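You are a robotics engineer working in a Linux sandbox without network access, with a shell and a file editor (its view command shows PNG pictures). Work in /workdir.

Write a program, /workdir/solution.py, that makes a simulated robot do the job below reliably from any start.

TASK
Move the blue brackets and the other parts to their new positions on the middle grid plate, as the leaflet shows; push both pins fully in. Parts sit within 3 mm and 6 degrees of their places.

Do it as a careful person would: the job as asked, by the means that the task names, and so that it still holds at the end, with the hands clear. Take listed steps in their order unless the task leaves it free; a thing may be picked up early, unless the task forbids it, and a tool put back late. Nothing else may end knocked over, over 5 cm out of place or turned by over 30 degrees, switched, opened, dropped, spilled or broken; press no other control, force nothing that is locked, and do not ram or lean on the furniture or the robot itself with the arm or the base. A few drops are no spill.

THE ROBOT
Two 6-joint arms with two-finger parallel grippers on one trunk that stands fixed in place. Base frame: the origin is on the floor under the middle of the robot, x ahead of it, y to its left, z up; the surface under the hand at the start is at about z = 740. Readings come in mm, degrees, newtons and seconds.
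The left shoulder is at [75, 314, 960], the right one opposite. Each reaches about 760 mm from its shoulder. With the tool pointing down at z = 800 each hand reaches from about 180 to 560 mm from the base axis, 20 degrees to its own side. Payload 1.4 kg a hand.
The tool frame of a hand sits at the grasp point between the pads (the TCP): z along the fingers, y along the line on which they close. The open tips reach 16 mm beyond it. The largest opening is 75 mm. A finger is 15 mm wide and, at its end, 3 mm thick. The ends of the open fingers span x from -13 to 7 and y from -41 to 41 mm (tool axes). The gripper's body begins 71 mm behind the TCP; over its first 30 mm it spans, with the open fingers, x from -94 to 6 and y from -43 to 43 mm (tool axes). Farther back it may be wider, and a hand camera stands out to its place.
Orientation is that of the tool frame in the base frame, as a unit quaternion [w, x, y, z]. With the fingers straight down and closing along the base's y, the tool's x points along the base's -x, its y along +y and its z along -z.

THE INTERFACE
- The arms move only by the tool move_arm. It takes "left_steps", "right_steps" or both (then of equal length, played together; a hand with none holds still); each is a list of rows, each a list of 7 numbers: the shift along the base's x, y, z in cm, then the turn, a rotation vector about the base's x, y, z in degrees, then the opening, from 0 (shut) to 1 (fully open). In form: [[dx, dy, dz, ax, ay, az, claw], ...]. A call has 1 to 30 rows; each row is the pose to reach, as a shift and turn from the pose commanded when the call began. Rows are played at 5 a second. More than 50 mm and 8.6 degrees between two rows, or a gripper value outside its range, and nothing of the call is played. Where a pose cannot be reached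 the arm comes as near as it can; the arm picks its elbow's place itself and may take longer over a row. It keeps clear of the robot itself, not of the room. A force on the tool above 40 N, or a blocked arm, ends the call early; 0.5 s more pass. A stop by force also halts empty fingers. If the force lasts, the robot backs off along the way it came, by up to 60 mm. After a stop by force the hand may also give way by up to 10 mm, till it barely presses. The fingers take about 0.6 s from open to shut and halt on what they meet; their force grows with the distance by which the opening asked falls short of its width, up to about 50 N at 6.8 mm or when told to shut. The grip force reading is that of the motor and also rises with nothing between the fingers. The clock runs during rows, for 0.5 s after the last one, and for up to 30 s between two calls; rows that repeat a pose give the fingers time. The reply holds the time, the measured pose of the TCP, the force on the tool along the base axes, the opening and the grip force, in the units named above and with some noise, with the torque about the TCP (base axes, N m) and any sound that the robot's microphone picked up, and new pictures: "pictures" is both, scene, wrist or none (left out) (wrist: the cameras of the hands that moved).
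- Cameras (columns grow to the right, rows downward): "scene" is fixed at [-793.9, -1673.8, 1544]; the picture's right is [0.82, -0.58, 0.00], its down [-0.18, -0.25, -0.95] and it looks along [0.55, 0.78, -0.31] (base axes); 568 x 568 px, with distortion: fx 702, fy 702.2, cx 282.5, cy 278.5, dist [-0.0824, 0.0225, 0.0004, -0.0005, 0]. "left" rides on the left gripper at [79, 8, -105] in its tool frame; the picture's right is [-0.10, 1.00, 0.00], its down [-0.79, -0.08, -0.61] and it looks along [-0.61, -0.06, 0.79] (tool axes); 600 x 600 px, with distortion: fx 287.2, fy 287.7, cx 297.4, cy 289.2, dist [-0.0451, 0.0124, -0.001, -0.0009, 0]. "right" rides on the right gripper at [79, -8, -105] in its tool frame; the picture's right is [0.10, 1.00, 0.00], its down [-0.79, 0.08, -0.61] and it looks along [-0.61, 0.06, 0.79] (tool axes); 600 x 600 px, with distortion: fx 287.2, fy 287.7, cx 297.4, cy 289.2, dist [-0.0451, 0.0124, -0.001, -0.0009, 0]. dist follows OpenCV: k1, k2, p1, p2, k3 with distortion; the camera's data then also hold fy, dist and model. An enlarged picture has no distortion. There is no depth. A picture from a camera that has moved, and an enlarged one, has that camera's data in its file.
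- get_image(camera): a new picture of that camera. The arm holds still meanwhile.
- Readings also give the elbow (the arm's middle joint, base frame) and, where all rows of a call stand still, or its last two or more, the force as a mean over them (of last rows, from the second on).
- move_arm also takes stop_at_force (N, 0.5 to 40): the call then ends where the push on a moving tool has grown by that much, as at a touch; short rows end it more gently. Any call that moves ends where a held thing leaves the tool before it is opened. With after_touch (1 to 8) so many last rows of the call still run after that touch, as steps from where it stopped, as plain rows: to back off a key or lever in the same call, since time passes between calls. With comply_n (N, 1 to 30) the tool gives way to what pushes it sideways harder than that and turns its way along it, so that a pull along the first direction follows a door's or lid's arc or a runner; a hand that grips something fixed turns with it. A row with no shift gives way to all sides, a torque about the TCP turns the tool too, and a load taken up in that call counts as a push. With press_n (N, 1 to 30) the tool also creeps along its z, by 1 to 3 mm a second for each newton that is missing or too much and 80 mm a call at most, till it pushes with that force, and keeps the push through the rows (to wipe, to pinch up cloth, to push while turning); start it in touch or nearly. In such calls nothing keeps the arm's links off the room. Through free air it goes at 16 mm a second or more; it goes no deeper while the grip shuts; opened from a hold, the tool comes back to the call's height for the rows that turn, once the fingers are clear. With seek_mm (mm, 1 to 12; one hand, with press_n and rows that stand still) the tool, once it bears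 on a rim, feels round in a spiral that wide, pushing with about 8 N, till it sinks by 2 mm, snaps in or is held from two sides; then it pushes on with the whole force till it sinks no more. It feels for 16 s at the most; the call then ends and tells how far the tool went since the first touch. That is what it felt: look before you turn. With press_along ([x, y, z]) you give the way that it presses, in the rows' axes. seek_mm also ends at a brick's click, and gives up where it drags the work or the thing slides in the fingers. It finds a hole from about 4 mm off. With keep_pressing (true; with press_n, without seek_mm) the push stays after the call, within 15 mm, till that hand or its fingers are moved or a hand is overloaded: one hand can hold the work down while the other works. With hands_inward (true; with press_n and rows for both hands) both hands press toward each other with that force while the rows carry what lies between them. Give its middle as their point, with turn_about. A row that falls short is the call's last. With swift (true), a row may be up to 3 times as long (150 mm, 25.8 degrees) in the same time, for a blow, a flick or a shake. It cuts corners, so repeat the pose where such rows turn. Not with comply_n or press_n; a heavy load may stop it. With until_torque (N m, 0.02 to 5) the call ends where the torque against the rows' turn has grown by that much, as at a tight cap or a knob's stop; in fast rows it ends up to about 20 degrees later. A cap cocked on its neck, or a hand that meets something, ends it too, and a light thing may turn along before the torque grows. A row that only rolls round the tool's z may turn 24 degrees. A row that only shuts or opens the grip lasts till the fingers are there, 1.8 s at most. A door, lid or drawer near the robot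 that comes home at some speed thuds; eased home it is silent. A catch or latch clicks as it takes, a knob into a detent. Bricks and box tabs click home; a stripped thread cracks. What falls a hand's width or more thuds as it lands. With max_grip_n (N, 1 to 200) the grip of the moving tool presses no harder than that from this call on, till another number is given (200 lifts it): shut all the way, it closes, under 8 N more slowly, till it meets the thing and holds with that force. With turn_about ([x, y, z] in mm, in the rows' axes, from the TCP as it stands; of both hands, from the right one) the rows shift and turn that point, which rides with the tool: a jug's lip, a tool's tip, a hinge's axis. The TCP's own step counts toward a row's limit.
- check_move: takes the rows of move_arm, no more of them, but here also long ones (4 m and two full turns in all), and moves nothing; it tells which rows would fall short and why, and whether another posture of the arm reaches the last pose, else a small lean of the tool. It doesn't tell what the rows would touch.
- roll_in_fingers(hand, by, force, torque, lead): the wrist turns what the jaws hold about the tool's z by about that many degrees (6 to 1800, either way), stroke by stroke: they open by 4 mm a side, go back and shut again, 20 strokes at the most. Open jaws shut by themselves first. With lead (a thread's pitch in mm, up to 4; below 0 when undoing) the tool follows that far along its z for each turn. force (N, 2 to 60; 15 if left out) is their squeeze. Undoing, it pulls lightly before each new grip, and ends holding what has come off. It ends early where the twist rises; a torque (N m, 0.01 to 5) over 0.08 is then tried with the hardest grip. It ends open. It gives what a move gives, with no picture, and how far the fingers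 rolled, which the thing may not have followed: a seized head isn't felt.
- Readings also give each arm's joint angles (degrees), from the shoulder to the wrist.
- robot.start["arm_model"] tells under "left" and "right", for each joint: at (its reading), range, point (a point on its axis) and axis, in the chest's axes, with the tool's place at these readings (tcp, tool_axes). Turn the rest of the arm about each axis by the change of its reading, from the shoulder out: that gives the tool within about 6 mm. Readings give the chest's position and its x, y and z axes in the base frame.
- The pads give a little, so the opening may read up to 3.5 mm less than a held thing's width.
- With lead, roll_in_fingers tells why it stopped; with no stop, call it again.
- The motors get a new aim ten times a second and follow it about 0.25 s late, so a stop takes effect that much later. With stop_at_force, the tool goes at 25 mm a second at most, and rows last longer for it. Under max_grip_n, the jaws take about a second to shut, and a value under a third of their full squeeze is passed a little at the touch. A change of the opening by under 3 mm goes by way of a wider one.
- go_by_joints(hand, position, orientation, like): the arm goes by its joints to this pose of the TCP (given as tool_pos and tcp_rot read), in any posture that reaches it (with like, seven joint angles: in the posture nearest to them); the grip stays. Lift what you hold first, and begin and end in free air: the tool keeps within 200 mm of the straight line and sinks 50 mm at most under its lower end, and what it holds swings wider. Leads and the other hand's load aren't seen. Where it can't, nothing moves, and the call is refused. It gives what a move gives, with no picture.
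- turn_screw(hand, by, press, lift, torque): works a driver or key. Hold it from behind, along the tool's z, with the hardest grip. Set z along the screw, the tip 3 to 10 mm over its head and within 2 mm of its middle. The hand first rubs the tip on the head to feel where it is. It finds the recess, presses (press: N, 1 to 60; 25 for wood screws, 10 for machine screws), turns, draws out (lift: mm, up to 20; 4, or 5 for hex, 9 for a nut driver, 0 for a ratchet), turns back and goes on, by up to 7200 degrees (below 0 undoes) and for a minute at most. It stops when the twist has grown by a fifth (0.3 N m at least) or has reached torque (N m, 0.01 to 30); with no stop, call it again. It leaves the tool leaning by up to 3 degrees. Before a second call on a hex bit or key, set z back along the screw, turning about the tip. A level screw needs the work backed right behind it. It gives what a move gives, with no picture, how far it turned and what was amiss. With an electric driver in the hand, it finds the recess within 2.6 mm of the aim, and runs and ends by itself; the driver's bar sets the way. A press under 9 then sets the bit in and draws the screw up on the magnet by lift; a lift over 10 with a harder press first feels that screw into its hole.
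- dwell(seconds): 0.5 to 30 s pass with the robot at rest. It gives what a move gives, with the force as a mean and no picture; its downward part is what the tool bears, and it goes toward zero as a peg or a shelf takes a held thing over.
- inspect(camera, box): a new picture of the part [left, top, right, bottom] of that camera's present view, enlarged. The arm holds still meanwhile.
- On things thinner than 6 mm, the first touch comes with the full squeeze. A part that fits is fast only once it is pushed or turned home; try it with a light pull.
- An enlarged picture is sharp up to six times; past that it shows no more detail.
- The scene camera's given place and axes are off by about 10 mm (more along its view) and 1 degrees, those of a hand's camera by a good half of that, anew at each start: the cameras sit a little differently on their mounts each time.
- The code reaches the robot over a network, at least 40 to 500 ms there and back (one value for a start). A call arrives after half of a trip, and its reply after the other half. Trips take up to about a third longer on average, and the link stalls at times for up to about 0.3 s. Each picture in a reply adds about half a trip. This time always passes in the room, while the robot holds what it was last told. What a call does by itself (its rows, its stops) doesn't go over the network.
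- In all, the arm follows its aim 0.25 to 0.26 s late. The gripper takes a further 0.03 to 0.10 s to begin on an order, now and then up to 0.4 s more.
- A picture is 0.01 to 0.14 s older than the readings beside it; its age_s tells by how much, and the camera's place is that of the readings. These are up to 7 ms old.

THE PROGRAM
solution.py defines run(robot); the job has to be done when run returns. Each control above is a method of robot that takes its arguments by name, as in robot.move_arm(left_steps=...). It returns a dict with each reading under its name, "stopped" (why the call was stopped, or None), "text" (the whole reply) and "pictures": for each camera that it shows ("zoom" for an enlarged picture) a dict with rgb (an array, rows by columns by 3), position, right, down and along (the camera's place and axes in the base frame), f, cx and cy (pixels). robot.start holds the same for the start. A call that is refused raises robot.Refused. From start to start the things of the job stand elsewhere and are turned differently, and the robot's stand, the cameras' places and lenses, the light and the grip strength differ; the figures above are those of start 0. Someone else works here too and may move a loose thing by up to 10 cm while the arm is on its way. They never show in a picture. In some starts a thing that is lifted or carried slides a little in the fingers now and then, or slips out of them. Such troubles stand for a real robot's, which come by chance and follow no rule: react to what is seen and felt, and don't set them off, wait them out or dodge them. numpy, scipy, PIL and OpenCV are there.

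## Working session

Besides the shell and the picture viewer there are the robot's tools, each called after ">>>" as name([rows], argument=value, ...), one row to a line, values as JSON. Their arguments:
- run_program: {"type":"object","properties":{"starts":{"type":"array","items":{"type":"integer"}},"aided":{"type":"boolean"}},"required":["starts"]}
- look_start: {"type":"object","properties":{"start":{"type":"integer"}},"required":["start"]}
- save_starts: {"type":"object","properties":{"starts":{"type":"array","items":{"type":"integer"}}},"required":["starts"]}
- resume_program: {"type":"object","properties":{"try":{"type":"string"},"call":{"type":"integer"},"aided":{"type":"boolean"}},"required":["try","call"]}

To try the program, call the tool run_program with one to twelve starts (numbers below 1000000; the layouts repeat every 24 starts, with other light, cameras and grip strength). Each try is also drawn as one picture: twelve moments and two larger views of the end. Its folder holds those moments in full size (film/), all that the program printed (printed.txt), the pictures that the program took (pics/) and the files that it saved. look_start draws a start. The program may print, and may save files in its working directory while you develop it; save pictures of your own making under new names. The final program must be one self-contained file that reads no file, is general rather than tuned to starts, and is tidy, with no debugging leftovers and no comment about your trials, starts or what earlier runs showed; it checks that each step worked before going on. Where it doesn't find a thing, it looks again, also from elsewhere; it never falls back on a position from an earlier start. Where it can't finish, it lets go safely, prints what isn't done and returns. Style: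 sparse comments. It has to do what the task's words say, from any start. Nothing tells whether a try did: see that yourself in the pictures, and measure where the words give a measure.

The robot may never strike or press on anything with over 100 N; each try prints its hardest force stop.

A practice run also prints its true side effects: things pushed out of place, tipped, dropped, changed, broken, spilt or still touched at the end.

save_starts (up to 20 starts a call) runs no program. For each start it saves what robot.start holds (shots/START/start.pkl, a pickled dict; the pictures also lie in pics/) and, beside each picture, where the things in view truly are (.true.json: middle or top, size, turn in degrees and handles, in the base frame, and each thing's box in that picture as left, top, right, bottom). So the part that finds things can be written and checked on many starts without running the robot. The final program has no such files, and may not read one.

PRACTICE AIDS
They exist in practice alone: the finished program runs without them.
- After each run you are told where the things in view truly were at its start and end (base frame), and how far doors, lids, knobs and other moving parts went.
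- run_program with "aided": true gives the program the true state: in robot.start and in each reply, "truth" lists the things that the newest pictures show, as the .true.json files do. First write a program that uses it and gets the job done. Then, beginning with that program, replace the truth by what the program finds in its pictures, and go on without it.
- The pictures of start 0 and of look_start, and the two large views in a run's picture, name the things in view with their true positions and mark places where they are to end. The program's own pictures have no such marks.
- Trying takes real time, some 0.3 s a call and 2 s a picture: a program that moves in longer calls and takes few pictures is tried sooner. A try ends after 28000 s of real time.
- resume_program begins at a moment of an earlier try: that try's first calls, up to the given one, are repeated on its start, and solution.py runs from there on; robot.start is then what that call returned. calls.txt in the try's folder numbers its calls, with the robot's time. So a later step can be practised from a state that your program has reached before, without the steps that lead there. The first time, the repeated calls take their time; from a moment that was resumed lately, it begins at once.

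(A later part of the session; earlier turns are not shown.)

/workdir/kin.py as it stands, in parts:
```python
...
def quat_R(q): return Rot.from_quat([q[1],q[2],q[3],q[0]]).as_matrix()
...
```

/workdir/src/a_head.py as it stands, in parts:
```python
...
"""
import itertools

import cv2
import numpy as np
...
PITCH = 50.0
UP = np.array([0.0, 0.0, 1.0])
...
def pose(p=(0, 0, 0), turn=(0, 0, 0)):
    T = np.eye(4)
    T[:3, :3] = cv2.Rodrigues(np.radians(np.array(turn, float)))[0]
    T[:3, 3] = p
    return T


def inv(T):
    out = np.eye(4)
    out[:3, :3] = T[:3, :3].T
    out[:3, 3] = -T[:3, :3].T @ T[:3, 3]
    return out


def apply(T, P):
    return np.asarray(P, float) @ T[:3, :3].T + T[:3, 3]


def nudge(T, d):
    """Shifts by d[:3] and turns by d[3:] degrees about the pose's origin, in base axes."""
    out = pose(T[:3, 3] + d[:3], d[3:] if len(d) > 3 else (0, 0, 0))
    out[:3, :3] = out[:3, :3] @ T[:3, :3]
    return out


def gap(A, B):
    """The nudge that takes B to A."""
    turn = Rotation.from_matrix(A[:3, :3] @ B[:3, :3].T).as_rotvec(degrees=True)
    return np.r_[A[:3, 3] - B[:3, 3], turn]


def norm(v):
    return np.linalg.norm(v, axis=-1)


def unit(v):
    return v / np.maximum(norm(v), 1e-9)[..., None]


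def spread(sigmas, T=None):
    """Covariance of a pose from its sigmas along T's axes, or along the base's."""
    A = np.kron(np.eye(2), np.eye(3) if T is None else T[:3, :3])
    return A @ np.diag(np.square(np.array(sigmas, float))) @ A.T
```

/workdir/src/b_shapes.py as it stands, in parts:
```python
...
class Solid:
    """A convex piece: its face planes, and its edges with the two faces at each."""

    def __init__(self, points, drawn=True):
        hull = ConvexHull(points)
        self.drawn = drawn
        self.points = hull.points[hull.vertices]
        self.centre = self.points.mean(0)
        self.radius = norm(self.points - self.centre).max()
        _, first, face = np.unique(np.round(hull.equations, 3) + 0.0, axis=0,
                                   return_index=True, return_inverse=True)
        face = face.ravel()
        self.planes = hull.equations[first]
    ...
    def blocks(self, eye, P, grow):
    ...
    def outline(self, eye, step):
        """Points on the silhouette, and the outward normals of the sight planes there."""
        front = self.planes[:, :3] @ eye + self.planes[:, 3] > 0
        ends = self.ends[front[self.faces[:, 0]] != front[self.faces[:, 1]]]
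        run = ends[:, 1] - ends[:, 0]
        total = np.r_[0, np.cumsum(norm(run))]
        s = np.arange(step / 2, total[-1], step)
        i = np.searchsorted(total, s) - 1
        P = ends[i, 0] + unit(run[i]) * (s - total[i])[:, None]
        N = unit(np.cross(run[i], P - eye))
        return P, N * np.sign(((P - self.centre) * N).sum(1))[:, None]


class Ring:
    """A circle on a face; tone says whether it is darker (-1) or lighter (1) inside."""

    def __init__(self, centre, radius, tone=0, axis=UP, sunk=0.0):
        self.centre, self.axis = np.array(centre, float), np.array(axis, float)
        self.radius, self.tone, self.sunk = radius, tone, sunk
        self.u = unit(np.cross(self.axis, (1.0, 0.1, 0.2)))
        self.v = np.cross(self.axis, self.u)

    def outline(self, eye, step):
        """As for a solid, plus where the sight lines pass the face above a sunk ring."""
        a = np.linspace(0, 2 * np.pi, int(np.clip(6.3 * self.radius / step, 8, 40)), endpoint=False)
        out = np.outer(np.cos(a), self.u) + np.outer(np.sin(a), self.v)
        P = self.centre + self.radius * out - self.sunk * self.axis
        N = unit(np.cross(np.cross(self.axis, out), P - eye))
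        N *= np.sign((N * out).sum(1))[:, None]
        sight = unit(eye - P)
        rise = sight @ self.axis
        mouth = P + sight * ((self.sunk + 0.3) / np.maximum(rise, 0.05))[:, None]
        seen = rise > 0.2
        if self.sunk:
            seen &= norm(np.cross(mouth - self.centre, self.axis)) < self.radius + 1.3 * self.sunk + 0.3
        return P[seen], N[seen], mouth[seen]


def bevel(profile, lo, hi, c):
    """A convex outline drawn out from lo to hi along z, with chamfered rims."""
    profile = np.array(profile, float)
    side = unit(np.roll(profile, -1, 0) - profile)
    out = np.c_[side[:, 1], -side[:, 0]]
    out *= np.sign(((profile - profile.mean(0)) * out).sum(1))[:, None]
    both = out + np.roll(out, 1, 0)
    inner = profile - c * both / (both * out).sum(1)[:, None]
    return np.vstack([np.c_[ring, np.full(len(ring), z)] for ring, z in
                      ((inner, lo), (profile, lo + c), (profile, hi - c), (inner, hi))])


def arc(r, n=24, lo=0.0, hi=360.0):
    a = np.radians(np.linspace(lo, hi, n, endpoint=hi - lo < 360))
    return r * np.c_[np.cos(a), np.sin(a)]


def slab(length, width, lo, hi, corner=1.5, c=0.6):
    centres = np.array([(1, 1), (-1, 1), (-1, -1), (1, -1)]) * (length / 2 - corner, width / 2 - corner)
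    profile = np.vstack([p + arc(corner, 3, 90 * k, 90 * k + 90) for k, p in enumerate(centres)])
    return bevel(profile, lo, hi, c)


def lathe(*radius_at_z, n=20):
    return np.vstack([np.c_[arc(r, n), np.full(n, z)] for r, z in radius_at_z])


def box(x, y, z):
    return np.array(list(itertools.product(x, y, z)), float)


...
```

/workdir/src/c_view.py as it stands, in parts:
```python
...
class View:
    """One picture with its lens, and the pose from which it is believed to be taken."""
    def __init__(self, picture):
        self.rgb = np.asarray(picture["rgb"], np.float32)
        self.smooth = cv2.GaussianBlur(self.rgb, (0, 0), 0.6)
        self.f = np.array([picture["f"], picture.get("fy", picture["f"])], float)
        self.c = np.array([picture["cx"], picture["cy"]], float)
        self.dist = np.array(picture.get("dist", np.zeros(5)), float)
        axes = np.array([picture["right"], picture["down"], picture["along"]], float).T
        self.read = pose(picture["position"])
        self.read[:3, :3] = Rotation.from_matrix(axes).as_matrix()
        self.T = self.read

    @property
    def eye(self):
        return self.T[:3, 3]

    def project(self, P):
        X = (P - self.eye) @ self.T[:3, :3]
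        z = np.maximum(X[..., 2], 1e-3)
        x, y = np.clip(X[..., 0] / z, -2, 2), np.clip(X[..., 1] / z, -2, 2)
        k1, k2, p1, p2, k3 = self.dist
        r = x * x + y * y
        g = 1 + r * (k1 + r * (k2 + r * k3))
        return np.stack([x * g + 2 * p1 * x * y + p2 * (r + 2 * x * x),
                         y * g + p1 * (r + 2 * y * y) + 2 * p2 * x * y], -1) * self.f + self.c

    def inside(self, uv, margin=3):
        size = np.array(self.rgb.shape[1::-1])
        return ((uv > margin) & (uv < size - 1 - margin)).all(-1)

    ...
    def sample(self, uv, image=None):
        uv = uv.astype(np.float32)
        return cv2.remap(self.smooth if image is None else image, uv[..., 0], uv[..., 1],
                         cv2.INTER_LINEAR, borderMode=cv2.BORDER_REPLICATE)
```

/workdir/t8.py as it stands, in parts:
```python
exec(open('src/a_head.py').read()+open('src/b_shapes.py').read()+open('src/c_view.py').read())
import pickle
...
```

View /workdir/pics/a.png

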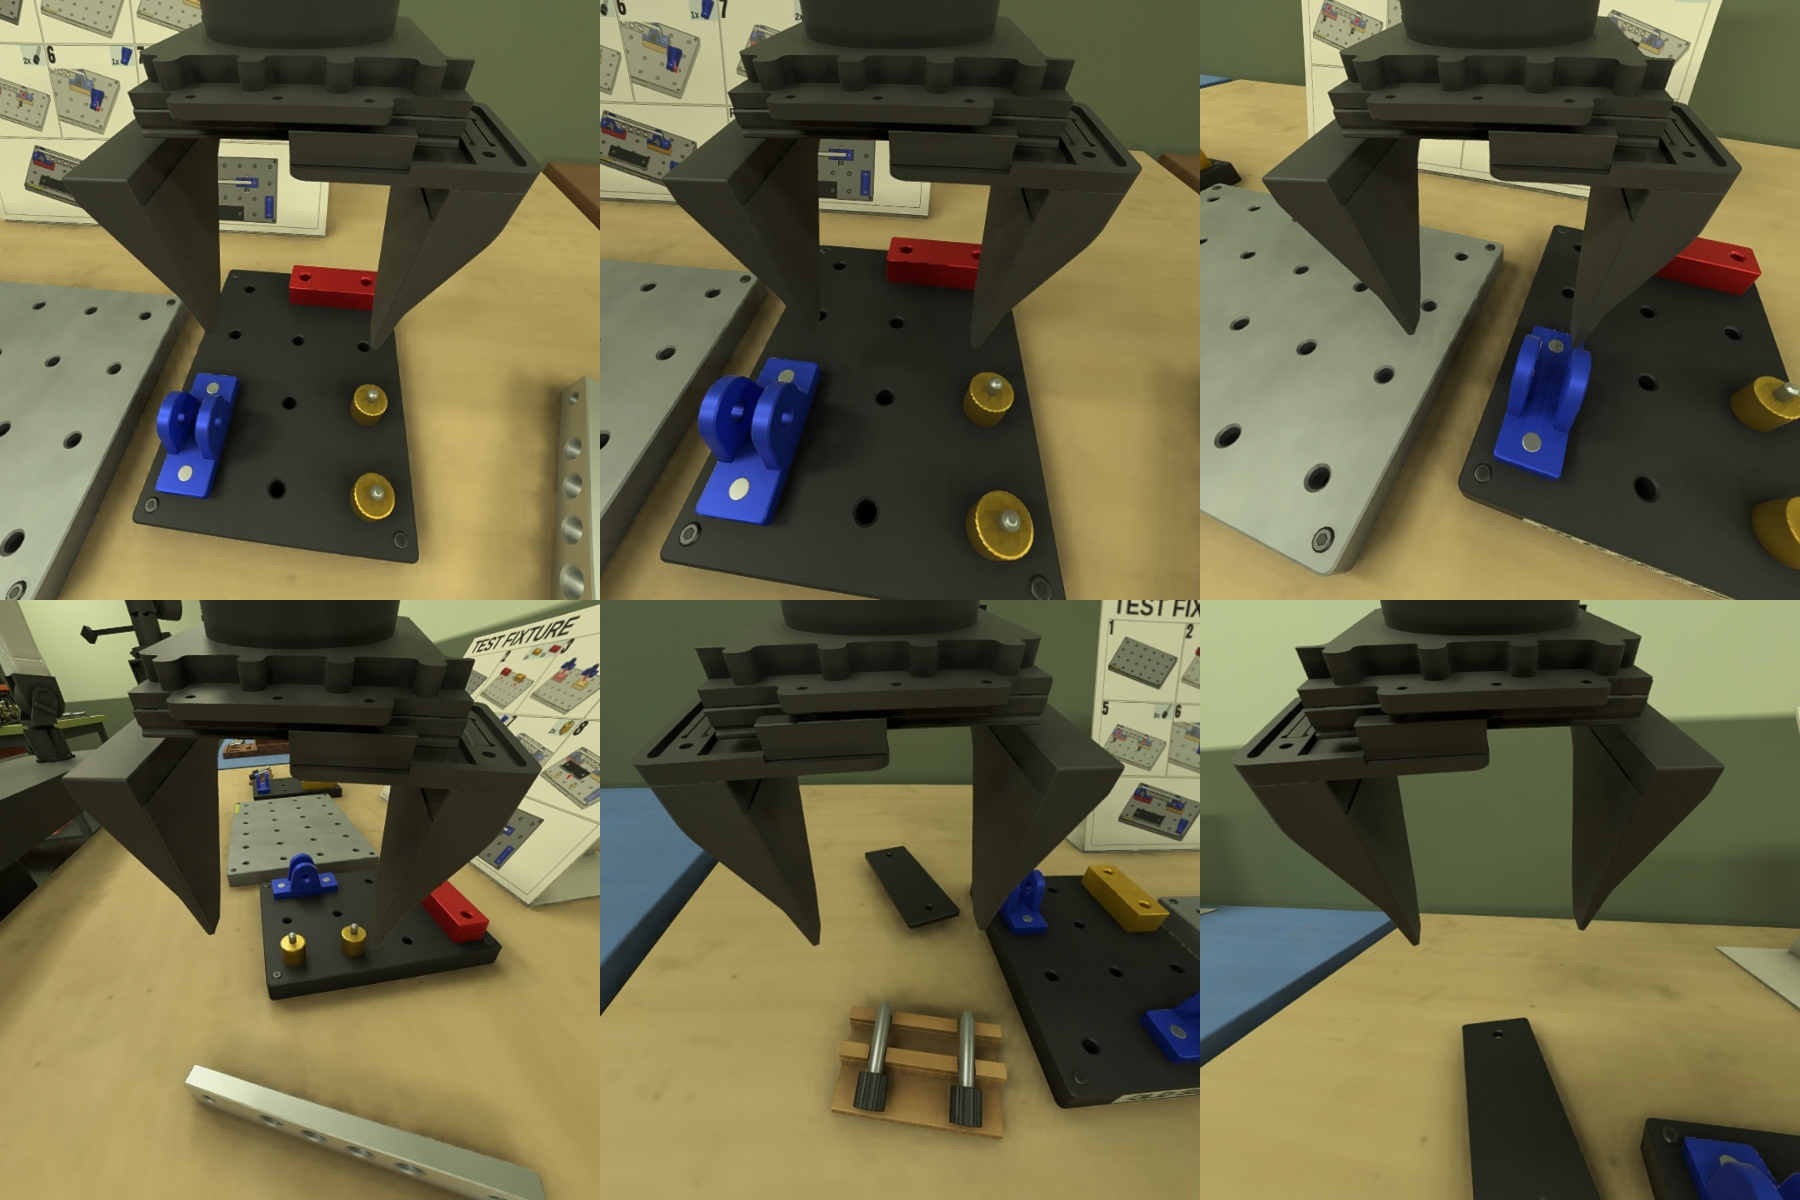

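View /workdir/pics/b.png

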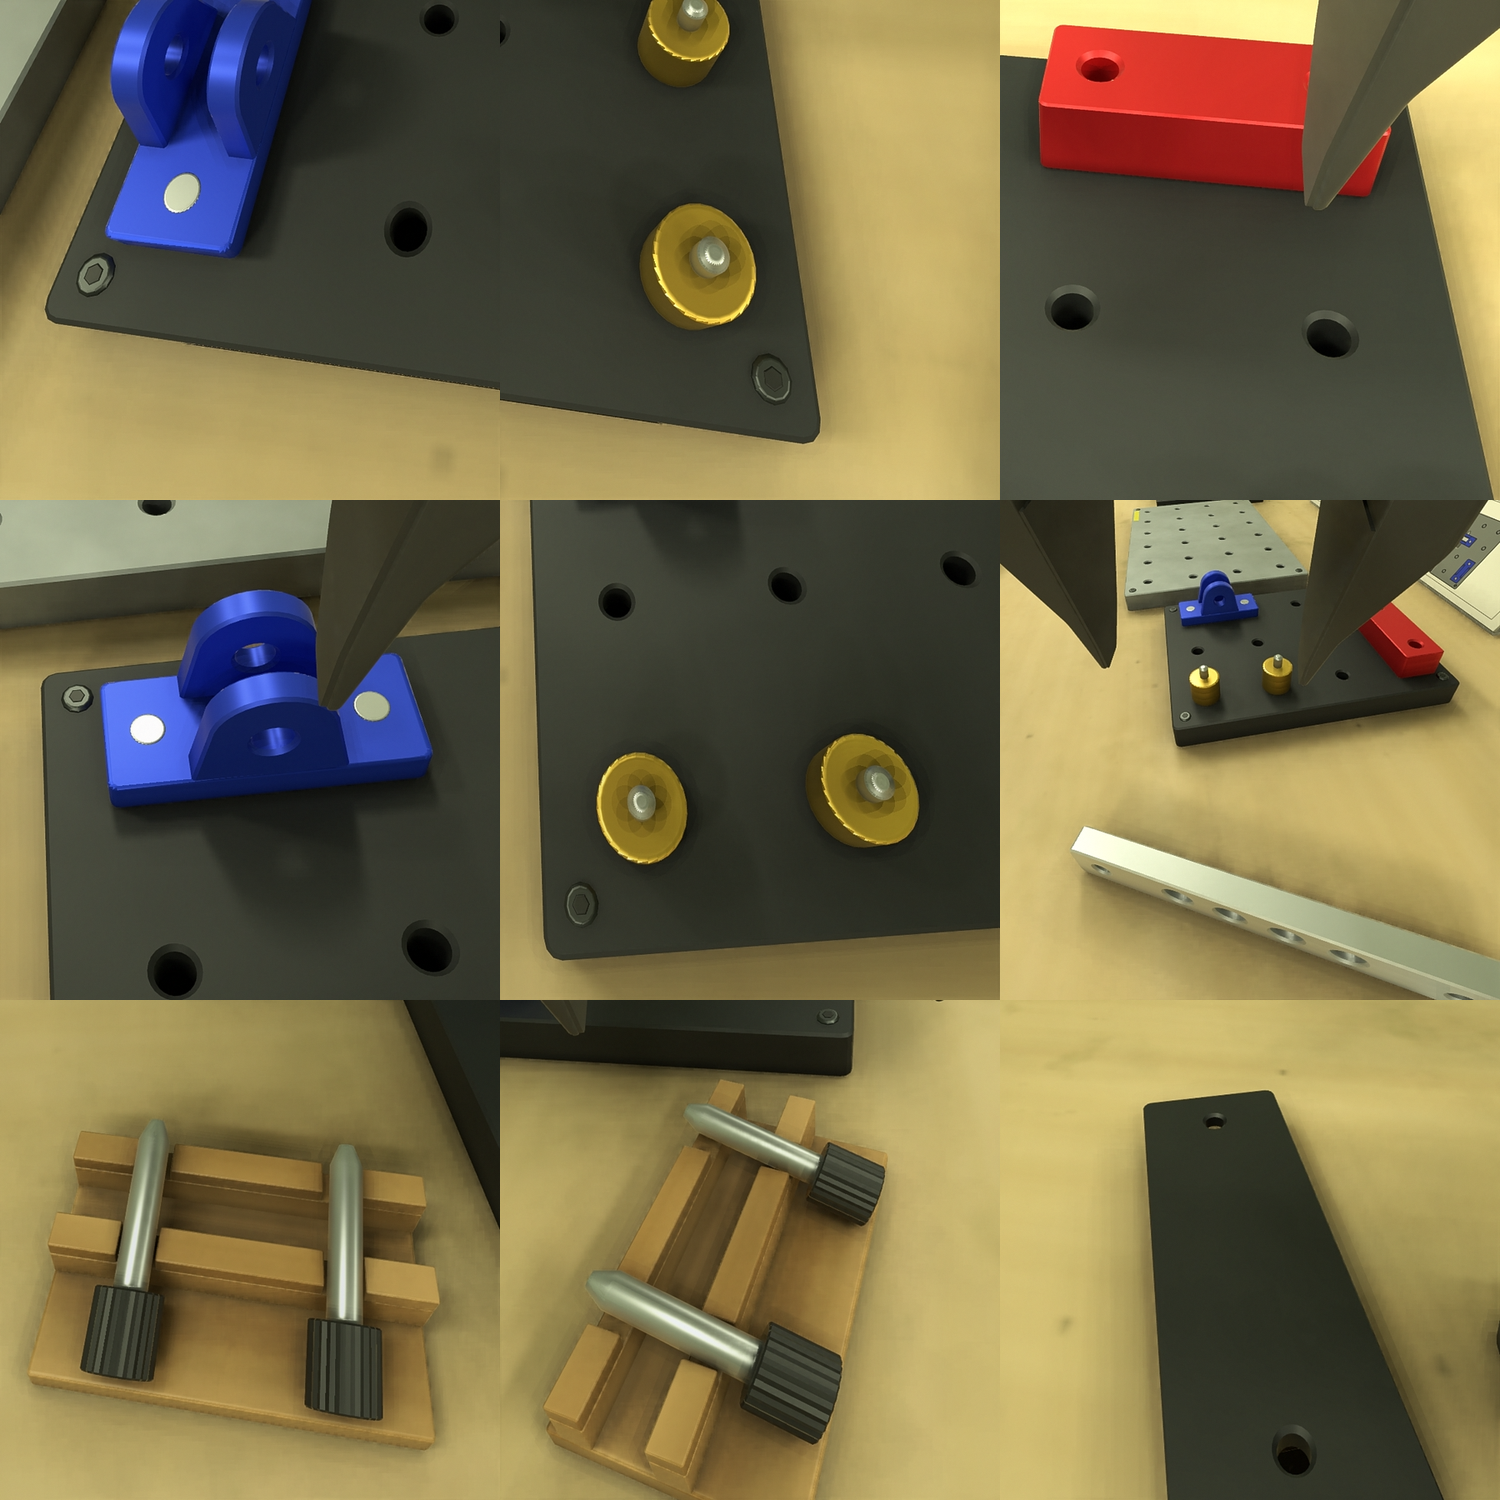

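```bash
cd /workdir && python3 - <<'E'
import pickle,numpy as np
from kin import quat_R
for s in (0,1,2,3,5):
    st=pickle.load(open(f'shots/{s}/start.pkl','rb'))
    for h in('left','right'):
        c=st['pictures'][h];R=quat_R(st[h+'_tcp_rot']);p=np.array(st[h+'_tool_pos'])
        print(s,h,np.round(R.T@(np.array(c['position'])-p),1),np.round(R.T@c['along'],3),np.round(R.T@c['right'],3),c['f'],c['cx'],c['cy'],c.get('dist'))
print([k for k in st], [k for k in c])
print(st['arm_model']['left'])
print(st['text'][:1500])
E
cat runs/009_start3/solution.py | tail -42
```

```text
0 left [  78.6    7.7 -104.5] [-0.61  -0.058  0.79 ] [-0.097  0.995 -0.002] 287.2 297.4 289.2 [-0.0451  0.0124 -0.001  -0.0009  0.    ]
0 right [  79.8   -8.  -104.7] [-0.61  0.06  0.79] [ 0.098  0.995 -0.   ] 287.2 297.4 289.2 [-0.0451  0.0124 -0.001  -0.0009  0.    ]
1 left [  79.8    7.7 -104.3] [-0.611 -0.059  0.79 ] [-0.097  0.995 -0.002] 287.2 297.4 289.2 [-0.0451  0.0124 -0.001  -0.0009  0.    ]
1 right [  78.7   -7.1 -104.6] [-0.61  0.06  0.79] [0.099 0.995 0.001] 287.2 297.4 289.2 [-0.0451  0.0124 -0.001  -0.0009  0.    ]
2 left [  79.3    7.5 -104.5] [-0.608 -0.059  0.791] [-0.099  0.995 -0.001] 287.2 297.4 289.2 [-0.0451  0.0124 -0.001  -0.0009  0.    ]
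2 right [  79.    -7.3 -104.6] [-0.609  0.059  0.791] [ 0.096  0.995 -0.   ] 287.2 297.4 289.2 [-0.0451  0.0124 -0.001  -0.0009  0.    ]
3 left [  78.8    8.  -104.3] [-0.609 -0.06   0.791] [-0.099  0.995 -0.001] 287.2 297.4 289.2 [-0.0451  0.0124 -0.001  -0.0009  0.    ]
3 right [  79.8   -8.6 -104.3] [-0.609  0.061  0.791] [ 0.097  0.995 -0.001] 287.2 297.4 289.2 [-0.0451  0.0124 -0.001  -0.0009  0.    ]
5 left [  78.6    8.3 -104.5] [-0.609 -0.06   0.791] [-0.099  0.995 -0.   ] 287.2 297.4 289.2 [-0.0451  0.0124 -0.001  -0.0009  0.    ]
5 right [  79.6   -8.2 -104.5] [-0.61   0.06   0.791] [ 0.097  0.995 -0.   ] 287.2 297.4 289.2 [-0.0451  0.0124 -0.001  -0.0009  0.    ]
['stopped', 'text', 't', 'left_tool_pos', 'left_tcp_rot', 'left_contact_force', 'left_ft_torque', 'left_gripper_width', 'left_finger_force', 'left_joint angles', 'left_elbow', 'right_tool_pos', 'right_tcp_rot', 'right_contact_force', 'right_ft_torque', 'right_gripper_width', 'right_finger_force', 'right_joint angles', 'right_elbow', 'chest position', 'chest axes', 'pictures', 'arm_model'] ['position', 'right', 'down', 'along', 'f', 'cx', 'cy', 'fy', 'dist', 'model', 'age_s', 'rgb']
{'at': [-42.67, 3.12, 0.0, 98.9, 77.67, 90.34, -42.47], 'range': [[-148.0, 173.0], [-88.0, 118.0], [0.0, 0.0], [2.0, 175.0], [-88.0, 88.0], [2.0, 178.0], [-118.0, 118.0]], 'point': [[60.0, 300.0, -40.9], [74.7, 313.5, 0.0], [74.7, 313.5, 0.0], [85.3, 323.3, 263.6], [270.7, 494.2, 271.3], [300.0, 521.2, 197.5], [270.9, 494.7, 162.0]], 'axis': [[0.0, 0.0, -1.0], [-0.6778, 0.7353, 0.0], [0.0, 0.0, 0.0], [-0.6778, 0.7353, 0.0], [-0.6778, 0.7353, 0.0], [0.7353, 0.6778, 0.0054], [0.0001, -0.008, 1.0]], 'slides': [False, False, False, False, False, False, False], 'tcp': [226.9, 495.6, 31.0], 'tool_axes': [[-1.0, -0.0036, 0.0001],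 [-0.0035, 1.0, 0.008], [-0.0001, 0.008, -1.0]]}
t: 0.0
left_tool_pos: [227.2, 495.5, 990.9]
left_tcp_rot: [0.0, -0.002, 1.0, 0.004]
left_contact_force: [-0.1, -0.4, -0.2]
left_ft_torque: [0.03, 0.01, -0.01]
left_gripper_width: 74.9
left_finger_force: 0.0
left_joint angles: [-42.7, 3.1, 0.0, 98.9, 77.7, 90.3, -42.5]
left_elbow: [85.1, 323.1, 1223.9]
right_tool_pos: [287.7, -423.3, 958.8]
right_tcp_rot: [-0.003, 0.003, 1.0, -0.004]
right_contact_force: [0.4, 0.3, 0.4]
right_ft_torque: [-0.02, 0.01, -0.01]
right_gripper_width: 75.2
right_finger_force: 0.0
right_joint angles: [-24.1, 6.1, 0.0, 103.1, 71.0, 90.5, -23.8]
right_elbow: [106.3, -321.0, 1222.8]
chest position: [0.1, 0.1, 959.8]
chest axes: [[1.0, -0.0004, 0.0], [0.0004, 1.0, 0.0], [0.0, 0.0, 1.0]]
class Dev:
    def __init__(s,robot):
        s.r=robot; s.last=robot.start; s.log=[]; s.claw={'left':1,'right':1}
    def pose(s,h): return np.array(s.last[h+'_tool_pos']),quat_R(s.last[h+'_tcp_rot'])
    def keep(s,tag,r):
        s.log.append((tag,{k:v for k,v in r.items()})); return r
    def go(s,h,p,R,claw=None,pics='none',tag='',step=35,**kw):
        if claw is not None: s.claw[h]=claw
        p0,R0=s.pose(h); d=np.array(p,float)-p0; w=Rot.from_matrix(R@R0.T).as_rotvec(degrees=True)
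        n=int(max(1,np.ceil(np.linalg.norm(d)/step),np.ceil(np.linalg.norm(w)/7)))
        rows=[[*(d*k/n/10),*(w*k/n),s.claw[h]] for k in range(1,n+1)]
        rows.append(rows[-1])
        r=s.r.move_arm(**{h+'_steps':[list(map(float,x)) for x in rows]},pictures=pics,**kw)
        s.last=r
        if r["stopped"] or "reach" in r["text"]: print(tag,h,np.round(p,1),r[h+'_tool_pos'],r[h+'_joint angles'],r[h+'_contact_force'],r[h+'_gripper_width'],r['stopped'],[l for l in r['text'].split('\n') if 'reach' in l])
        return s.keep(tag,r)
    def zoom(s,h,P,half,tag=''):
        c=s.last['pictures'].get(h) or s.pic
        s.pic=c
        R=np.array([c['right'],c['down'],c['along']]); x=R@(np.array(P)-c['position'])
        u=x[:2]/x[2]*c['f']+[c['cx'],c['cy']]; k=half/x[2]*c['f']
        u=np.clip(u,k,600-k)
        return s.box(h,[u[0]-k,u[1]-k,u[0]+k,u[1]+k],tag)
    def box(s,h,b,tag=''):
        return s.keep(tag,s.r.inspect(camera=h,box=[int(v) for v in b]))
    def save(s): pickle.dump(s.log,open('log.pkl','wb'))
def run(robot):
    d=Dev(robot)
    try:
        L=[([430,300,930],0,0),([500,290,870],0,15),([560,290,860],0,25),([540,200,880],-20,25),([480,120,900],-20,15),([500,100,840],-30,25),([480,140,840],-90,15),([500,60,850],-80,30),([520,120,840],70,-20),([500,50,840],80,-25),([450,150,860],60,0),([480,60,830],0,25),([450,250,900],-60,10)]
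        for h,s in(('left',1),('right',-1)):
            for p,yaw,lean in L:
                p=np.array(p)*[1,s,1]+[0,0 if s>0 else 40,0]
                d.go(h,p,ori(yaw*s,lean),step=25); d.go(h,p,ori(yaw*s,lean),pics='wrist',tag='cal')
            p=np.array([500,100 if s>0 else -40,840.]); d.go(h,p,ori(-30*s,25))
            d.go(h,p,ori(-30*s,25),pics='wrist',tag='s0')
            for ax in range(3):
                for k,st in enumerate([1,1,1,1,1,1,-1,-1,-1,-1,-1,-1,-1,-1,-1,-1,1,1,1,1]):
                    row=[0.]*6+[1.]; row[ax]=st*.1
                    d.last=d.keep(f'step{ax}',robot.move_arm(**{h+'_steps':[row]},pictures='wrist' if k in(5,15) else 'none'))
            d.go(h,[380,330*s,930],ori(0,0))
    finally: d.save()
```

```bash
cd /workdir && cat > src/d_fit.py <<'E'
# ---------------------------------------------------------------- fitting outlines to edges

class Thing:
    """A model (solids and rings) at a pose; grow widens what it is taken to hide."""

    def __init__(self, name, model, T, grow=0.0):
        self.name, self.model, self.T, self.grow = name, model, T, grow

    @property
    def solids(self):
        return [s for s in self.model if isinstance(s, Solid)]

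    def at(self, T):
        return Thing(self.name, self.model, T, self.grow)

    def hides(self, eye, P, skip=None):
        back = inv(self.T)
        eye, P = apply(back, eye), apply(back, P)
        sight = unit(P - eye)
        hidden = np.zeros(len(P), bool)
        for solid in self.solids:
            near = norm(np.cross(solid.centre - eye, sight)) < solid.radius + self.grow
            if solid is not skip and near.any():
                hidden[near] |= solid.blocks(eye, P[near], self.grow)
        return hidden

    def depth(self, P, within=15.0):
        P = apply(inv(self.T), P)
        depth = np.full(len(P), within)
        for solid in self.solids:
            near = norm(P - solid.centre) < solid.radius + within
            if near.any():
                depth[near] = np.minimum(depth[near], solid.depth(P[near]))
        return depth


class Outline:
    """The visible edge points of some things, and how they move in the picture with a nudge."""

    def __init__(self, view, things, others, pivot, step):
        rows = [np.zeros((0, 10))]
        for thing in things:
            eye = apply(inv(thing.T), view.eye)
            for piece in thing.model:
                if not piece.drawn:
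                    continue
                P, N, lit = piece.outline(eye, step * norm(piece.centre - eye) / view.f[0])
                P, N, lit = apply(thing.T, P), N @ thing.T[:3, :3].T, apply(thing.T, lit)
                keep = view.inside(view.project(P), 4) & ((P - view.eye) @ view.T[:3, 2] > 25)
                if keep.any():
                    keep[keep] = ~thing.at(thing.T).hides(view.eye, lit[keep], piece)
                rows.append(np.c_[P, N, lit, np.full(len(P), piece.tone)][keep])
        rows = np.vstack(rows)
        owner = np.concatenate([[]])
        for thing in others:
            rows = rows[~thing.hides(view.eye, rows[:, 6:9])]
        self.P, N, self.tone = rows[:, :3], rows[:, 3:6], rows[:, 9]
        self.uv = view.project(self.P)
        by_shift = np.stack([view.project(self.P + 0.1 * e) - self.uv for e in np.eye(3)], -1) / 0.1
        by_turn = np.radians(np.cross((self.P - pivot)[:, None], by_shift))
        self.motion = np.concatenate([by_shift, by_turn], -1)
        along = unit(np.einsum("nij,nj->ni", by_shift, np.cross(N, self.P - view.eye)))
        self.normal = along[:, ::-1] * (1, -1)
        self.scale = np.einsum("ni,nij,nj->n", self.normal, by_shift, N)
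        self.normal *= np.sign(self.scale)[:, None]
        self.scale = np.abs(self.scale)
        self.J = np.einsum("ni,nij->nj", self.normal, self.motion)
E
echo
```

```text
(no output)
```

```bash
cd /workdir && python3 - <<'E'
s=open('src/b_shapes.py').read()
s=s.replace('''    """A convex piece: its face planes, and its edges with the two faces at each."""

''','''    """A convex piece: its face planes, and its edges with the two faces at each."""
    tone = 0

''')
s=s.replace('''        """Points on the silhouette, and the outward normals of the sight planes there."""''','''        """Silhouette points, their outward normals, and points that must be in sight for them."""''')
s=s.replace('''        return P, N * np.sign(((P - self.centre) * N).sum(1))[:, None]
''','''        N *= np.sign(((P - self.centre) * N).sum(1))[:, None]
        return P, N, P + 0.3 * N + 1.2 * unit(eye - P)
''')
a=s.index('class Ring'); b=s.index('def bevel')
s=s[:a]+'''class Ring:
    """A disc or a chamfered bore in a face; tone is -1 if darker inside, 1 if lighter."""
    drawn = True

    def __init__(self, centre, radius, tone=0, chamfer=0.0, axis=UP):
        self.centre, self.axis = np.array(centre, float), np.array(axis, float)
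        self.radius, self.tone, self.chamfer = radius, tone, chamfer
        u = unit(np.cross(self.axis, (1.0, 0.1, 0.2)))
        self.plane = np.array([u, np.cross(self.axis, u)])

    def outline(self, eye, step):
        out = arc(1, int(np.clip(9 * self.radius / step, 6, 24))) @ self.plane
        sight = unit(eye - self.centre)
        rise = sight @ self.axis
        rim = self.centre + (self.radius + self.chamfer) * out
        P = np.where((out @ sight > rise)[:, None], rim, rim - self.chamfer * (out + self.axis))
        N = unit(np.cross(np.cross(self.axis, out), P - eye))
        N *= np.sign((N * out).sum(1))[:, None]
        seen = slice(None if rise > 0.3 else 0)
        return P[seen], N[seen], rim[seen] + 0.4 * self.axis


'''+s[b:]
a=s.index('def peg'); s=s[:a].rstrip()+'\n\n\n'
open('src/b_shapes.py','w').write(s)

s=open('src/c_view.py').read()
s=s.replace('''        self.T = self.read

''','''        self.T = self.read

    @cached_property
    def edge_distance(self):
        """For each of eight edge directions, how far every pixel is from such an edge."""
        lifted = cv2.GaussianBlur(np.sqrt(self.rgb + 6) * 160, (0, 0), 1.0)
        gx, gy = cv2.Sobel(lifted, -1, 1, 0), cv2.Sobel(lifted, -1, 0, 1)
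        best = np.hypot(gx, gy).argmax(2)[..., None]
        gx, gy = (np.take_along_axis(g, best, 2)[..., 0] for g in (gx, gy))
        edges = cv2.Canny(gx.astype(np.int16), gy.astype(np.int16), 130, 230, L2gradient=True) > 0
        angle = np.arctan2(gy, gx) * 8 / np.pi
        return np.stack([cv2.distanceTransform(np.uint8(~edges | (np.abs((angle - k + 4) % 8 - 4) > 1.1)),
                                               cv2.DIST_L2, 3) for k in range(8)])

''')
open('src/c_view.py','w').write(s)
s=open('src/a_head.py').read()
s=s.replace("import itertools\n","import itertools\nfrom functools import cached_property\n")
open('src/a_head.py','w').write(s)
E
cat > src/d_fit.py <<'E'
# ---------------------------------------------------------------- fitting outlines to edges

class Thing:
    """A model (solids and rings) at a pose; grow widens what it is taken to hide."""

    def __init__(self, name, model, T, grow=0.0):
        self.name, self.model, self.T, self.grow = name, model, T, grow
        self.solids = [piece for piece in model if isinstance(piece, Solid)]

    def at(self, T):
        return Thing(self.name, self.model, T, self.grow)

    def hides(self, eye, P, grow):
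        back = inv(self.T)
        eye, P = apply(back, eye), apply(back, P)
        sight = unit(P - eye)
        hidden = np.zeros(len(P), bool)
        for solid in self.solids:
            near = norm(np.cross(solid.centre - eye, sight)) < solid.radius + 2 * grow
            if near.any():
                hidden[near] |= solid.blocks(eye, P[near], grow)
        return hidden

    def depth(self, P, within=15.0):
        P = apply(inv(self.T), P)
        depth = np.full(len(P), within)
        for solid in self.solids:
            near = norm(P - solid.centre) < solid.radius + within
            if near.any():
                depth[near] = np.minimum(depth[near], solid.depth(P[near]))
        return depth


class Outline:
    """The visible edge points of some things, and how a nudge about pivot moves them."""

    def __init__(self, view, things, others, pivot, step):
        rows, owners = [np.zeros((0, 10))], [np.zeros(0, int)]
        for k, thing in enumerate(things):
            eye = apply(inv(thing.T), view.eye)
            for piece in thing.model:
                if piece.drawn:
                    P, N, lit = piece.outline(eye, max(step * norm(piece.centre - eye) / view.f[0], 0.5))
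                    rows.append(np.c_[apply(thing.T, P), N @ thing.T[:3, :3].T, apply(thing.T, lit),
                                      np.full(len(P), piece.tone)])
                    owners.append(np.full(len(P), k))
        rows, owners = np.vstack(rows), np.concatenate(owners)
        keep = view.inside(view.project(rows[:, :3]), 5) & ((rows[:, :3] - view.eye) @ view.T[:3, 2] > 25)
        for thing, grow in [(t, 0.0) for t in things] + [(t, t.grow) for t in others]:
            keep[keep] = ~thing.hides(view.eye, rows[keep, 6:9], grow)
        self.P, N, self.tone, self.owner = rows[keep, :3], rows[keep, 3:6], rows[keep, 9], owners[keep]
        self.uv = view.project(self.P)
        by_shift = np.stack([view.project(self.P + 0.1 * e) - self.uv for e in np.eye(3)], -1) / 0.1
        self.motion = np.concatenate([by_shift, np.radians(np.cross((self.P - pivot)[:, None], by_shift))], -1)
        along = unit(np.einsum("nij,nj->ni", by_shift, np.cross(N, self.P - view.eye)))
        across = along[:, ::-1] * (1, -1)
        scale = np.einsum("ni,nij,nj->n", across, by_shift, N)
        self.normal, self.scale = across * np.sign(scale)[:, None], np.abs(scale)
        self.J = np.einsum("ni,nij->nj", self.normal, self.motion)

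    def search(self, view, cov, centre):
        """Beam search for the nudge that lays the points on edges of their direction."""
        pick = np.linspace(0, len(self.uv) - 1, min(len(self.uv), 220)).astype(int)
        L = np.linalg.cholesky(cov + 1e-9 * np.eye(6))
        A = (self.motion[pick] @ L).reshape(-1, 6)
        _, reach, axes = np.linalg.svd(A, full_matrices=False)
        reach, L, A = reach / np.sqrt(len(pick)), L @ axes.T, (A @ axes.T).astype(np.float32)
        uv = (self.uv[pick] + self.motion[pick] @ centre).astype(np.float32)
        bins = np.round(np.arctan2(self.normal[pick, 1], self.normal[pick, 0]) * 8 / np.pi).astype(int) % 8
        distance = view.edge_distance
        rng = np.random.default_rng(0)
        tolerance = np.clip(reach[0] / 5, 1.5, 7)
        z = 1.3 * rng.standard_normal((5000 if reach[0] > 10 else 1500, 6))
        while True:
            at = uv + (z.astype(np.float32) @ A.T).reshape(len(z), -1, 2) + 0.5
            d = distance[bins, at[..., 1].astype(int).clip(0, distance.shape[1] - 1),
                         at[..., 0].astype(int).clip(0, distance.shape[2] - 1)]
            score = (1 / (1 + (d / tolerance) ** 2)).mean(1) - 0.004 * (z ** 2).sum(1)
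            if tolerance < 1.2:
                return centre + L @ z[score.argmax()]
            best = z[np.argsort(-score)[:40]]
            jitter = np.minimum(0.6 * tolerance / np.maximum(reach, 1e-6), 0.6)
            z = np.vstack([best, (best + jitter * rng.standard_normal((45, *best.shape))).reshape(-1, 6)])
            tolerance *= 0.72

    def measure(self, view, span):
        """Offset of the best edge along each normal in pixels, and its weight."""
        s = np.arange(-span - 1, span + 1.01, 0.5)
        line = self.uv[:, None] + s[:, None] * self.normal[:, None]
        side = 0.8 * self.normal[:, None, ::-1] * (1, -1)
        profile = (view.sample(line - side) + view.sample(line) + view.sample(line + side)) / 3
        change = profile[:, 2:] - profile[:, :-2]
        strength = norm(change) * (self.tone[:, None] * change.sum(2) <= 0)
        a, b, c = strength[:, :-2], strength[:, 1:-1], strength[:, 2:]
        merit = b * ((b >= a) & (b > c)) * np.exp(-0.5 * (s[2:-2] / (0.7 * span)) ** 2)
        n, k = np.arange(len(merit)), merit.argmax(1)
        a, b, c = a[n, k], b[n, k], c[n, k]
        offset = s[2:-2][k] + 0.25 * (a - c) / np.minimum(a - 2 * b + c, -1e-6) * (merit[n, k] > 0)
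        contrast = b / np.sqrt(profile.mean((1, 2)) + 6) * (merit[n, k] > 0)
        return offset, np.clip((contrast - 0.3) / 0.9, 0, 1)


class Fit:
    """Moves things as one body, within cov about pivot, till their outlines lie on edges."""

    def __init__(self, view, things, others, pivot, cov, step=5.0):
        self.move, self.support, self.info = np.eye(4), 0.0, np.zeros((6, 6))
        self.shares = np.zeros(len(things))
        self.cov, d = cov, np.zeros(6)
        prior, frame = np.linalg.inv(cov + 1e-9 * np.eye(6)), pose(pivot)
        left = cov
        for span in (None, None, 3.0, 2.0, 2.0):
            moved = [t.at(self.move @ t.T) for t in things]
            outline = Outline(view, moved, others, pivot + d[:3], step)
            self.count = len(outline.uv)
            if self.count < 12:
                return
            if span is None:
                if np.einsum("ni,ij,nj->n", outline.J, left, outline.J).mean() < 1.5:
                    continue
                change, left = outline.search(view, left, np.zeros(6)), cov / 25
            else:
                offset, weight = outline.measure(view, span)
                sigma = np.hypot(0.3, 0.2 * outline.scale)
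                change = np.zeros(6)
                for _ in range(5):
                    miss = (offset - outline.J @ change) / sigma
                    w = weight / sigma ** 2 / (1 + (miss / span) ** 2) ** 2 * min(1, (25 / self.count) ** 0.7)
                    self.info = outline.J.T * w @ outline.J
                    change = np.linalg.solve(self.info + prior, outline.J.T @ (w * offset) - prior @ d)
                hits = (weight > 0) & (np.abs(miss) < 2.8)
                self.support = hits.mean()
                self.shares = (np.bincount(outline.owner, hits, len(things))
                               / np.maximum(np.bincount(outline.owner, None, len(things)), 8))
            d = gap(nudge(nudge(frame, d), change), frame)
            self.move = nudge(frame, d) @ inv(frame)
        self.nudge, self.cov = d, np.linalg.inv(self.info + prior)


E
cat > src/e_models.py <<'E'
# ---------------------------------------------------------------- the kit (origin at the seat, x along the part)

def peg(x):
    return Solid(lathe((4, 0), (4, -7), (2.6, -10), n=12) + (x, 0, 0))


def plate_model(nx, ny, margin=(25, 25), bore=4.2, chamfer=1.1):
    holes = grid(nx, ny)
    size = np.ptp(holes, axis=0)[:2] + 2 * np.array(margin)
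    return [Solid(slab(*size, -20, 0, 4, 0.8))] + [Ring(p, bore, -1, chamfer) for p in holes]


def grid(nx, ny):
    return box(np.arange(nx) - (nx - 1) / 2, np.arange(ny) - (ny - 1) / 2, [0]) * PITCH


def riser_model(length=74, width=28, height=20, bore=4.2):
    return [Solid(slab(length, width, 0, height, 2)), peg(-25), peg(25),
            *(Ring((x, 0, height), bore, -1, 1.1) for x in (-25, 25))]


def bracket_model(length=70, width=28, base=8.5, lug=7, foot=16, top=14, eye=23, bore=4.3, disc=4, inset=0):
    profile = np.vstack([[(-foot, base - 2), (foot, base - 2)], arc(top, 13, 5, 175) + (0, eye)])
    outer = width / 2 - inset
    lugs = [Solid(bevel(profile, lo, lo + lug, 0.5)[:, [0, 2, 1]]) for lo in (-outer, outer - lug)]
    return [Solid(slab(length, width, 0, base, 2)), *lugs, peg(-25), peg(25),
            *(Ring((x, 0, base + 0.2), disc, 1) for x in (-25, 25))]


def pillar_model(radius=10, height=19, stub=3, top=27):
    return [Solid(lathe((radius - 0.6, 0), (radius, 0.6), (radius, height - 0.6), (radius - 0.6, height), n=28)),
            Solid(lathe((stub, height - 1), (stub, top - 2.5), (stub - 1.5, top), n=12)), peg(0)]


def link_model(length=180, width=12, height=26, eye=4.3, bore=7, x1=14, x2=42):
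    rings = [Ring((x, side * width / 2, height / 2), r, 0, 0, (0, side, 0)) for side in (-1, 1)
             for x, r in ((-75, eye + 1), (75, eye + 1))]
    return [Solid(slab(length, width, 0, height, 0.8)), *rings]


def strip_model(length=130, width=50, height=6, bore=3.6, chamfer=1):
    return [Solid(slab(length, width, 0, height, 3, 0.4)), *(Ring((x, 0, height), bore, -1, chamfer) for x in (-50, 50))]


def pin_model(head=8, back=16, shank=4, length=38, cone=7, tip=1.8):
    return [Solid(lathe((head, -back), (head, 0))[:, [2, 0, 1]]),
            Solid(lathe((shank, -1), (shank, length - cone), (tip, length), n=12)[:, [2, 0, 1]])]


E
cat > lab.py <<'E'
import glob,pickle,time,json
exec(''.join(open(f).read() for f in sorted(glob.glob('/workdir/src/[a-y]_*.py'))))
def save(f,im): cv2.imwrite(f,np.ascontiguousarray(np.asarray(im)[...,::-1]))
def draw(view,things,others=(),k=1,step=3,rot=True,gamma=.7,crop=None):
    im=(255*(view.rgb/255)**gamma).astype(np.uint8)
    im=cv2.resize(im,None,fx=k,fy=k,interpolation=cv2.INTER_CUBIC)
    o=Outline(view,things,others,np.zeros(3),step)
    if len(o.uv):
        off,w=o.measure(view,2.5)
        for p,f,ww in zip(o.uv,off,w):
            c=(0,255,0) if ww>0 and abs(f)<.8 else (255,0,255)
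            q=(p+.5)*k-.5
            cv2.circle(im,(int(q[0]*16),int(q[1]*16)),10,c,-1,cv2.LINE_AA,4)
    if crop is not None:
        c=(view.project(np.array(crop[0],float))*k).astype(int);h=crop[1]//2
        im=cv2.copyMakeBorder(im,h,h,h,h,cv2.BORDER_CONSTANT);c=np.clip(c,0,im.shape[0]-2*h)
        im=im[c[1]:c[1]+2*h,c[0]:c[0]+2*h]
    return im[::-1,::-1] if rot else im
def tile(ims,cols):
    h=max(i.shape[0] for i in ims);w=max(i.shape[1] for i in ims)
    out=np.zeros((h*((len(ims)+cols-1)//cols),w*cols,3),np.uint8)
    for k,i in enumerate(ims): out[h*(k//cols):h*(k//cols)+i.shape[0],w*(k%cols):w*(k%cols)+i.shape[1]]=i
    return out
def tool_read(r,h):
    T=pose(r[h+'_tool_pos']);T[:3,:3]=Rotation.from_quat(np.roll(r[h+'_tcp_rot'],-1)).as_matrix();return T
np.set_printoptions(precision=2,suppress=True,linewidth=170)
E
cat > t9.py <<'E'
exec(open('lab.py').read())
def rough_hand(T,w):
    prof=np.array([(7,16,3),(-5,16,3),(7,-11.5,8.3),(-30,-11.5,8.3),(7,-56,26),(-53,-34,16),(-75,-47,22),(-97,-56,26)])
    S=[Solid(np.array([(x,s*(w/2+t*k),z) for x,z,t in prof for k in(0,1)]),False) for s in(-1,1)]
    S.append(Solid(box((-97,12),(-70,70),(-130,-54)),False))
    return Thing('hand',S,T,3)
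def world():
    Y=(0,0,90)
    return [Thing('mid',plate_model(4,6),pose((520,40,760))),Thing('rp',plate_model(4,3),pose((560,-215,760))),Thing('lp',plate_model(4,3),pose((560,295,760))),
     Thing('b1',bracket_model(),pose((485,270,760),Y)),Thing('b2',bracket_model(),pose((610,345,760))),Thing('b3',bracket_model(),pose((510,-165,760))),
     Thing('red',riser_model(),pose((635,-240,760),Y)),Thing('yel',riser_model(),pose((610,245,760))),
     Thing('p1',pillar_model(),pose((485,-265,760))),Thing('p2',pillar_model(),pose((535,-265,760)))]
if __name__=='__main__':
    W=world();ims=[]
    for tag,r in pickle.load(open('runs/006_start0/log.pkl','rb')):
        for h,c in r['pictures'].items():
            if h=='zoom':continue
            v=View(c);T=tool_read(r,h);t=time.time()
            hand=rough_hand(T,75)
            f=Fit(v,W,[hand],T[:3,3],spread([7,7,7,2.2,2.2,2.2]),step=7)
            v.T=inv(f.move)@v.T
            print(tag,f.count,round(f.support,2),f.nudge,np.sqrt(np.diag(f.cov)),round(time.time()-t,2))
            ims.append(draw(v,W,[hand.at(inv(f.move)@T)],step=5))
    save('pics/a.png',tile(ims[:6],3))
E
python3 t9.py
```

```text
rp 335 0.28 [-4.28 11.45  8.48 -0.42 -0.1  -3.8 ] [0.67 0.63 0.33 0.27 0.36 0.13] 0.34
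rp2 348 0.22 [ 7.14 -4.24 -9.37 -0.68 -2.48 -4.93] [0.64 0.51 0.33 0.25 0.44 0.18] 0.3
mid 472 0.97 [ 2.85 13.15 -1.73  0.32 -2.53 -0.97] [0.14 0.08 0.1  0.03 0.09 0.03] 0.3
mid2 387 0.99 [ 8.51 16.03  7.98  0.96 -4.37 -0.86] [0.1  0.07 0.1  0.04 0.09 0.03] 0.3
rside 341 0.94 [-13.19   0.57  -2.13   0.43  -2.84  -0.95] [0.2  0.21 0.24 0.11 0.11 0.05] 0.31
link 233 0.96 [-4.74 -3.61  5.85 -0.86 -4.4  -0.75] [0.35 0.26 0.47 0.11 0.13 0.09] 0.26
pins 163 0.96 [-1.64 -2.48  4.62  2.58  1.69 -1.21] [0.35 0.25 0.54 0.14 0.13 0.08] 0.26
pins2 181 0.94 [ 2.36 -0.48  4.46  2.28  1.7  -1.76] [0.43 0.32 0.53 0.17 0.14 0.13] 0.27
strip 58 0.98 [-7.87 -4.   -5.89  2.04  3.27 -0.34] [0.49 0.75 0.57 0.32 0.26 0.29] 0.23
lp 363 0.94 [-2.16  0.95  4.64  2.74  0.76 -0.62] [0.18 0.16 0.15 0.07 0.1  0.05] 0.3
midl 550 0.91 [ 0.49  2.83  5.59  2.45 -0.01 -0.95] [0.24 0.19 0.17 0.04 0.09 0.03] 0.32
```

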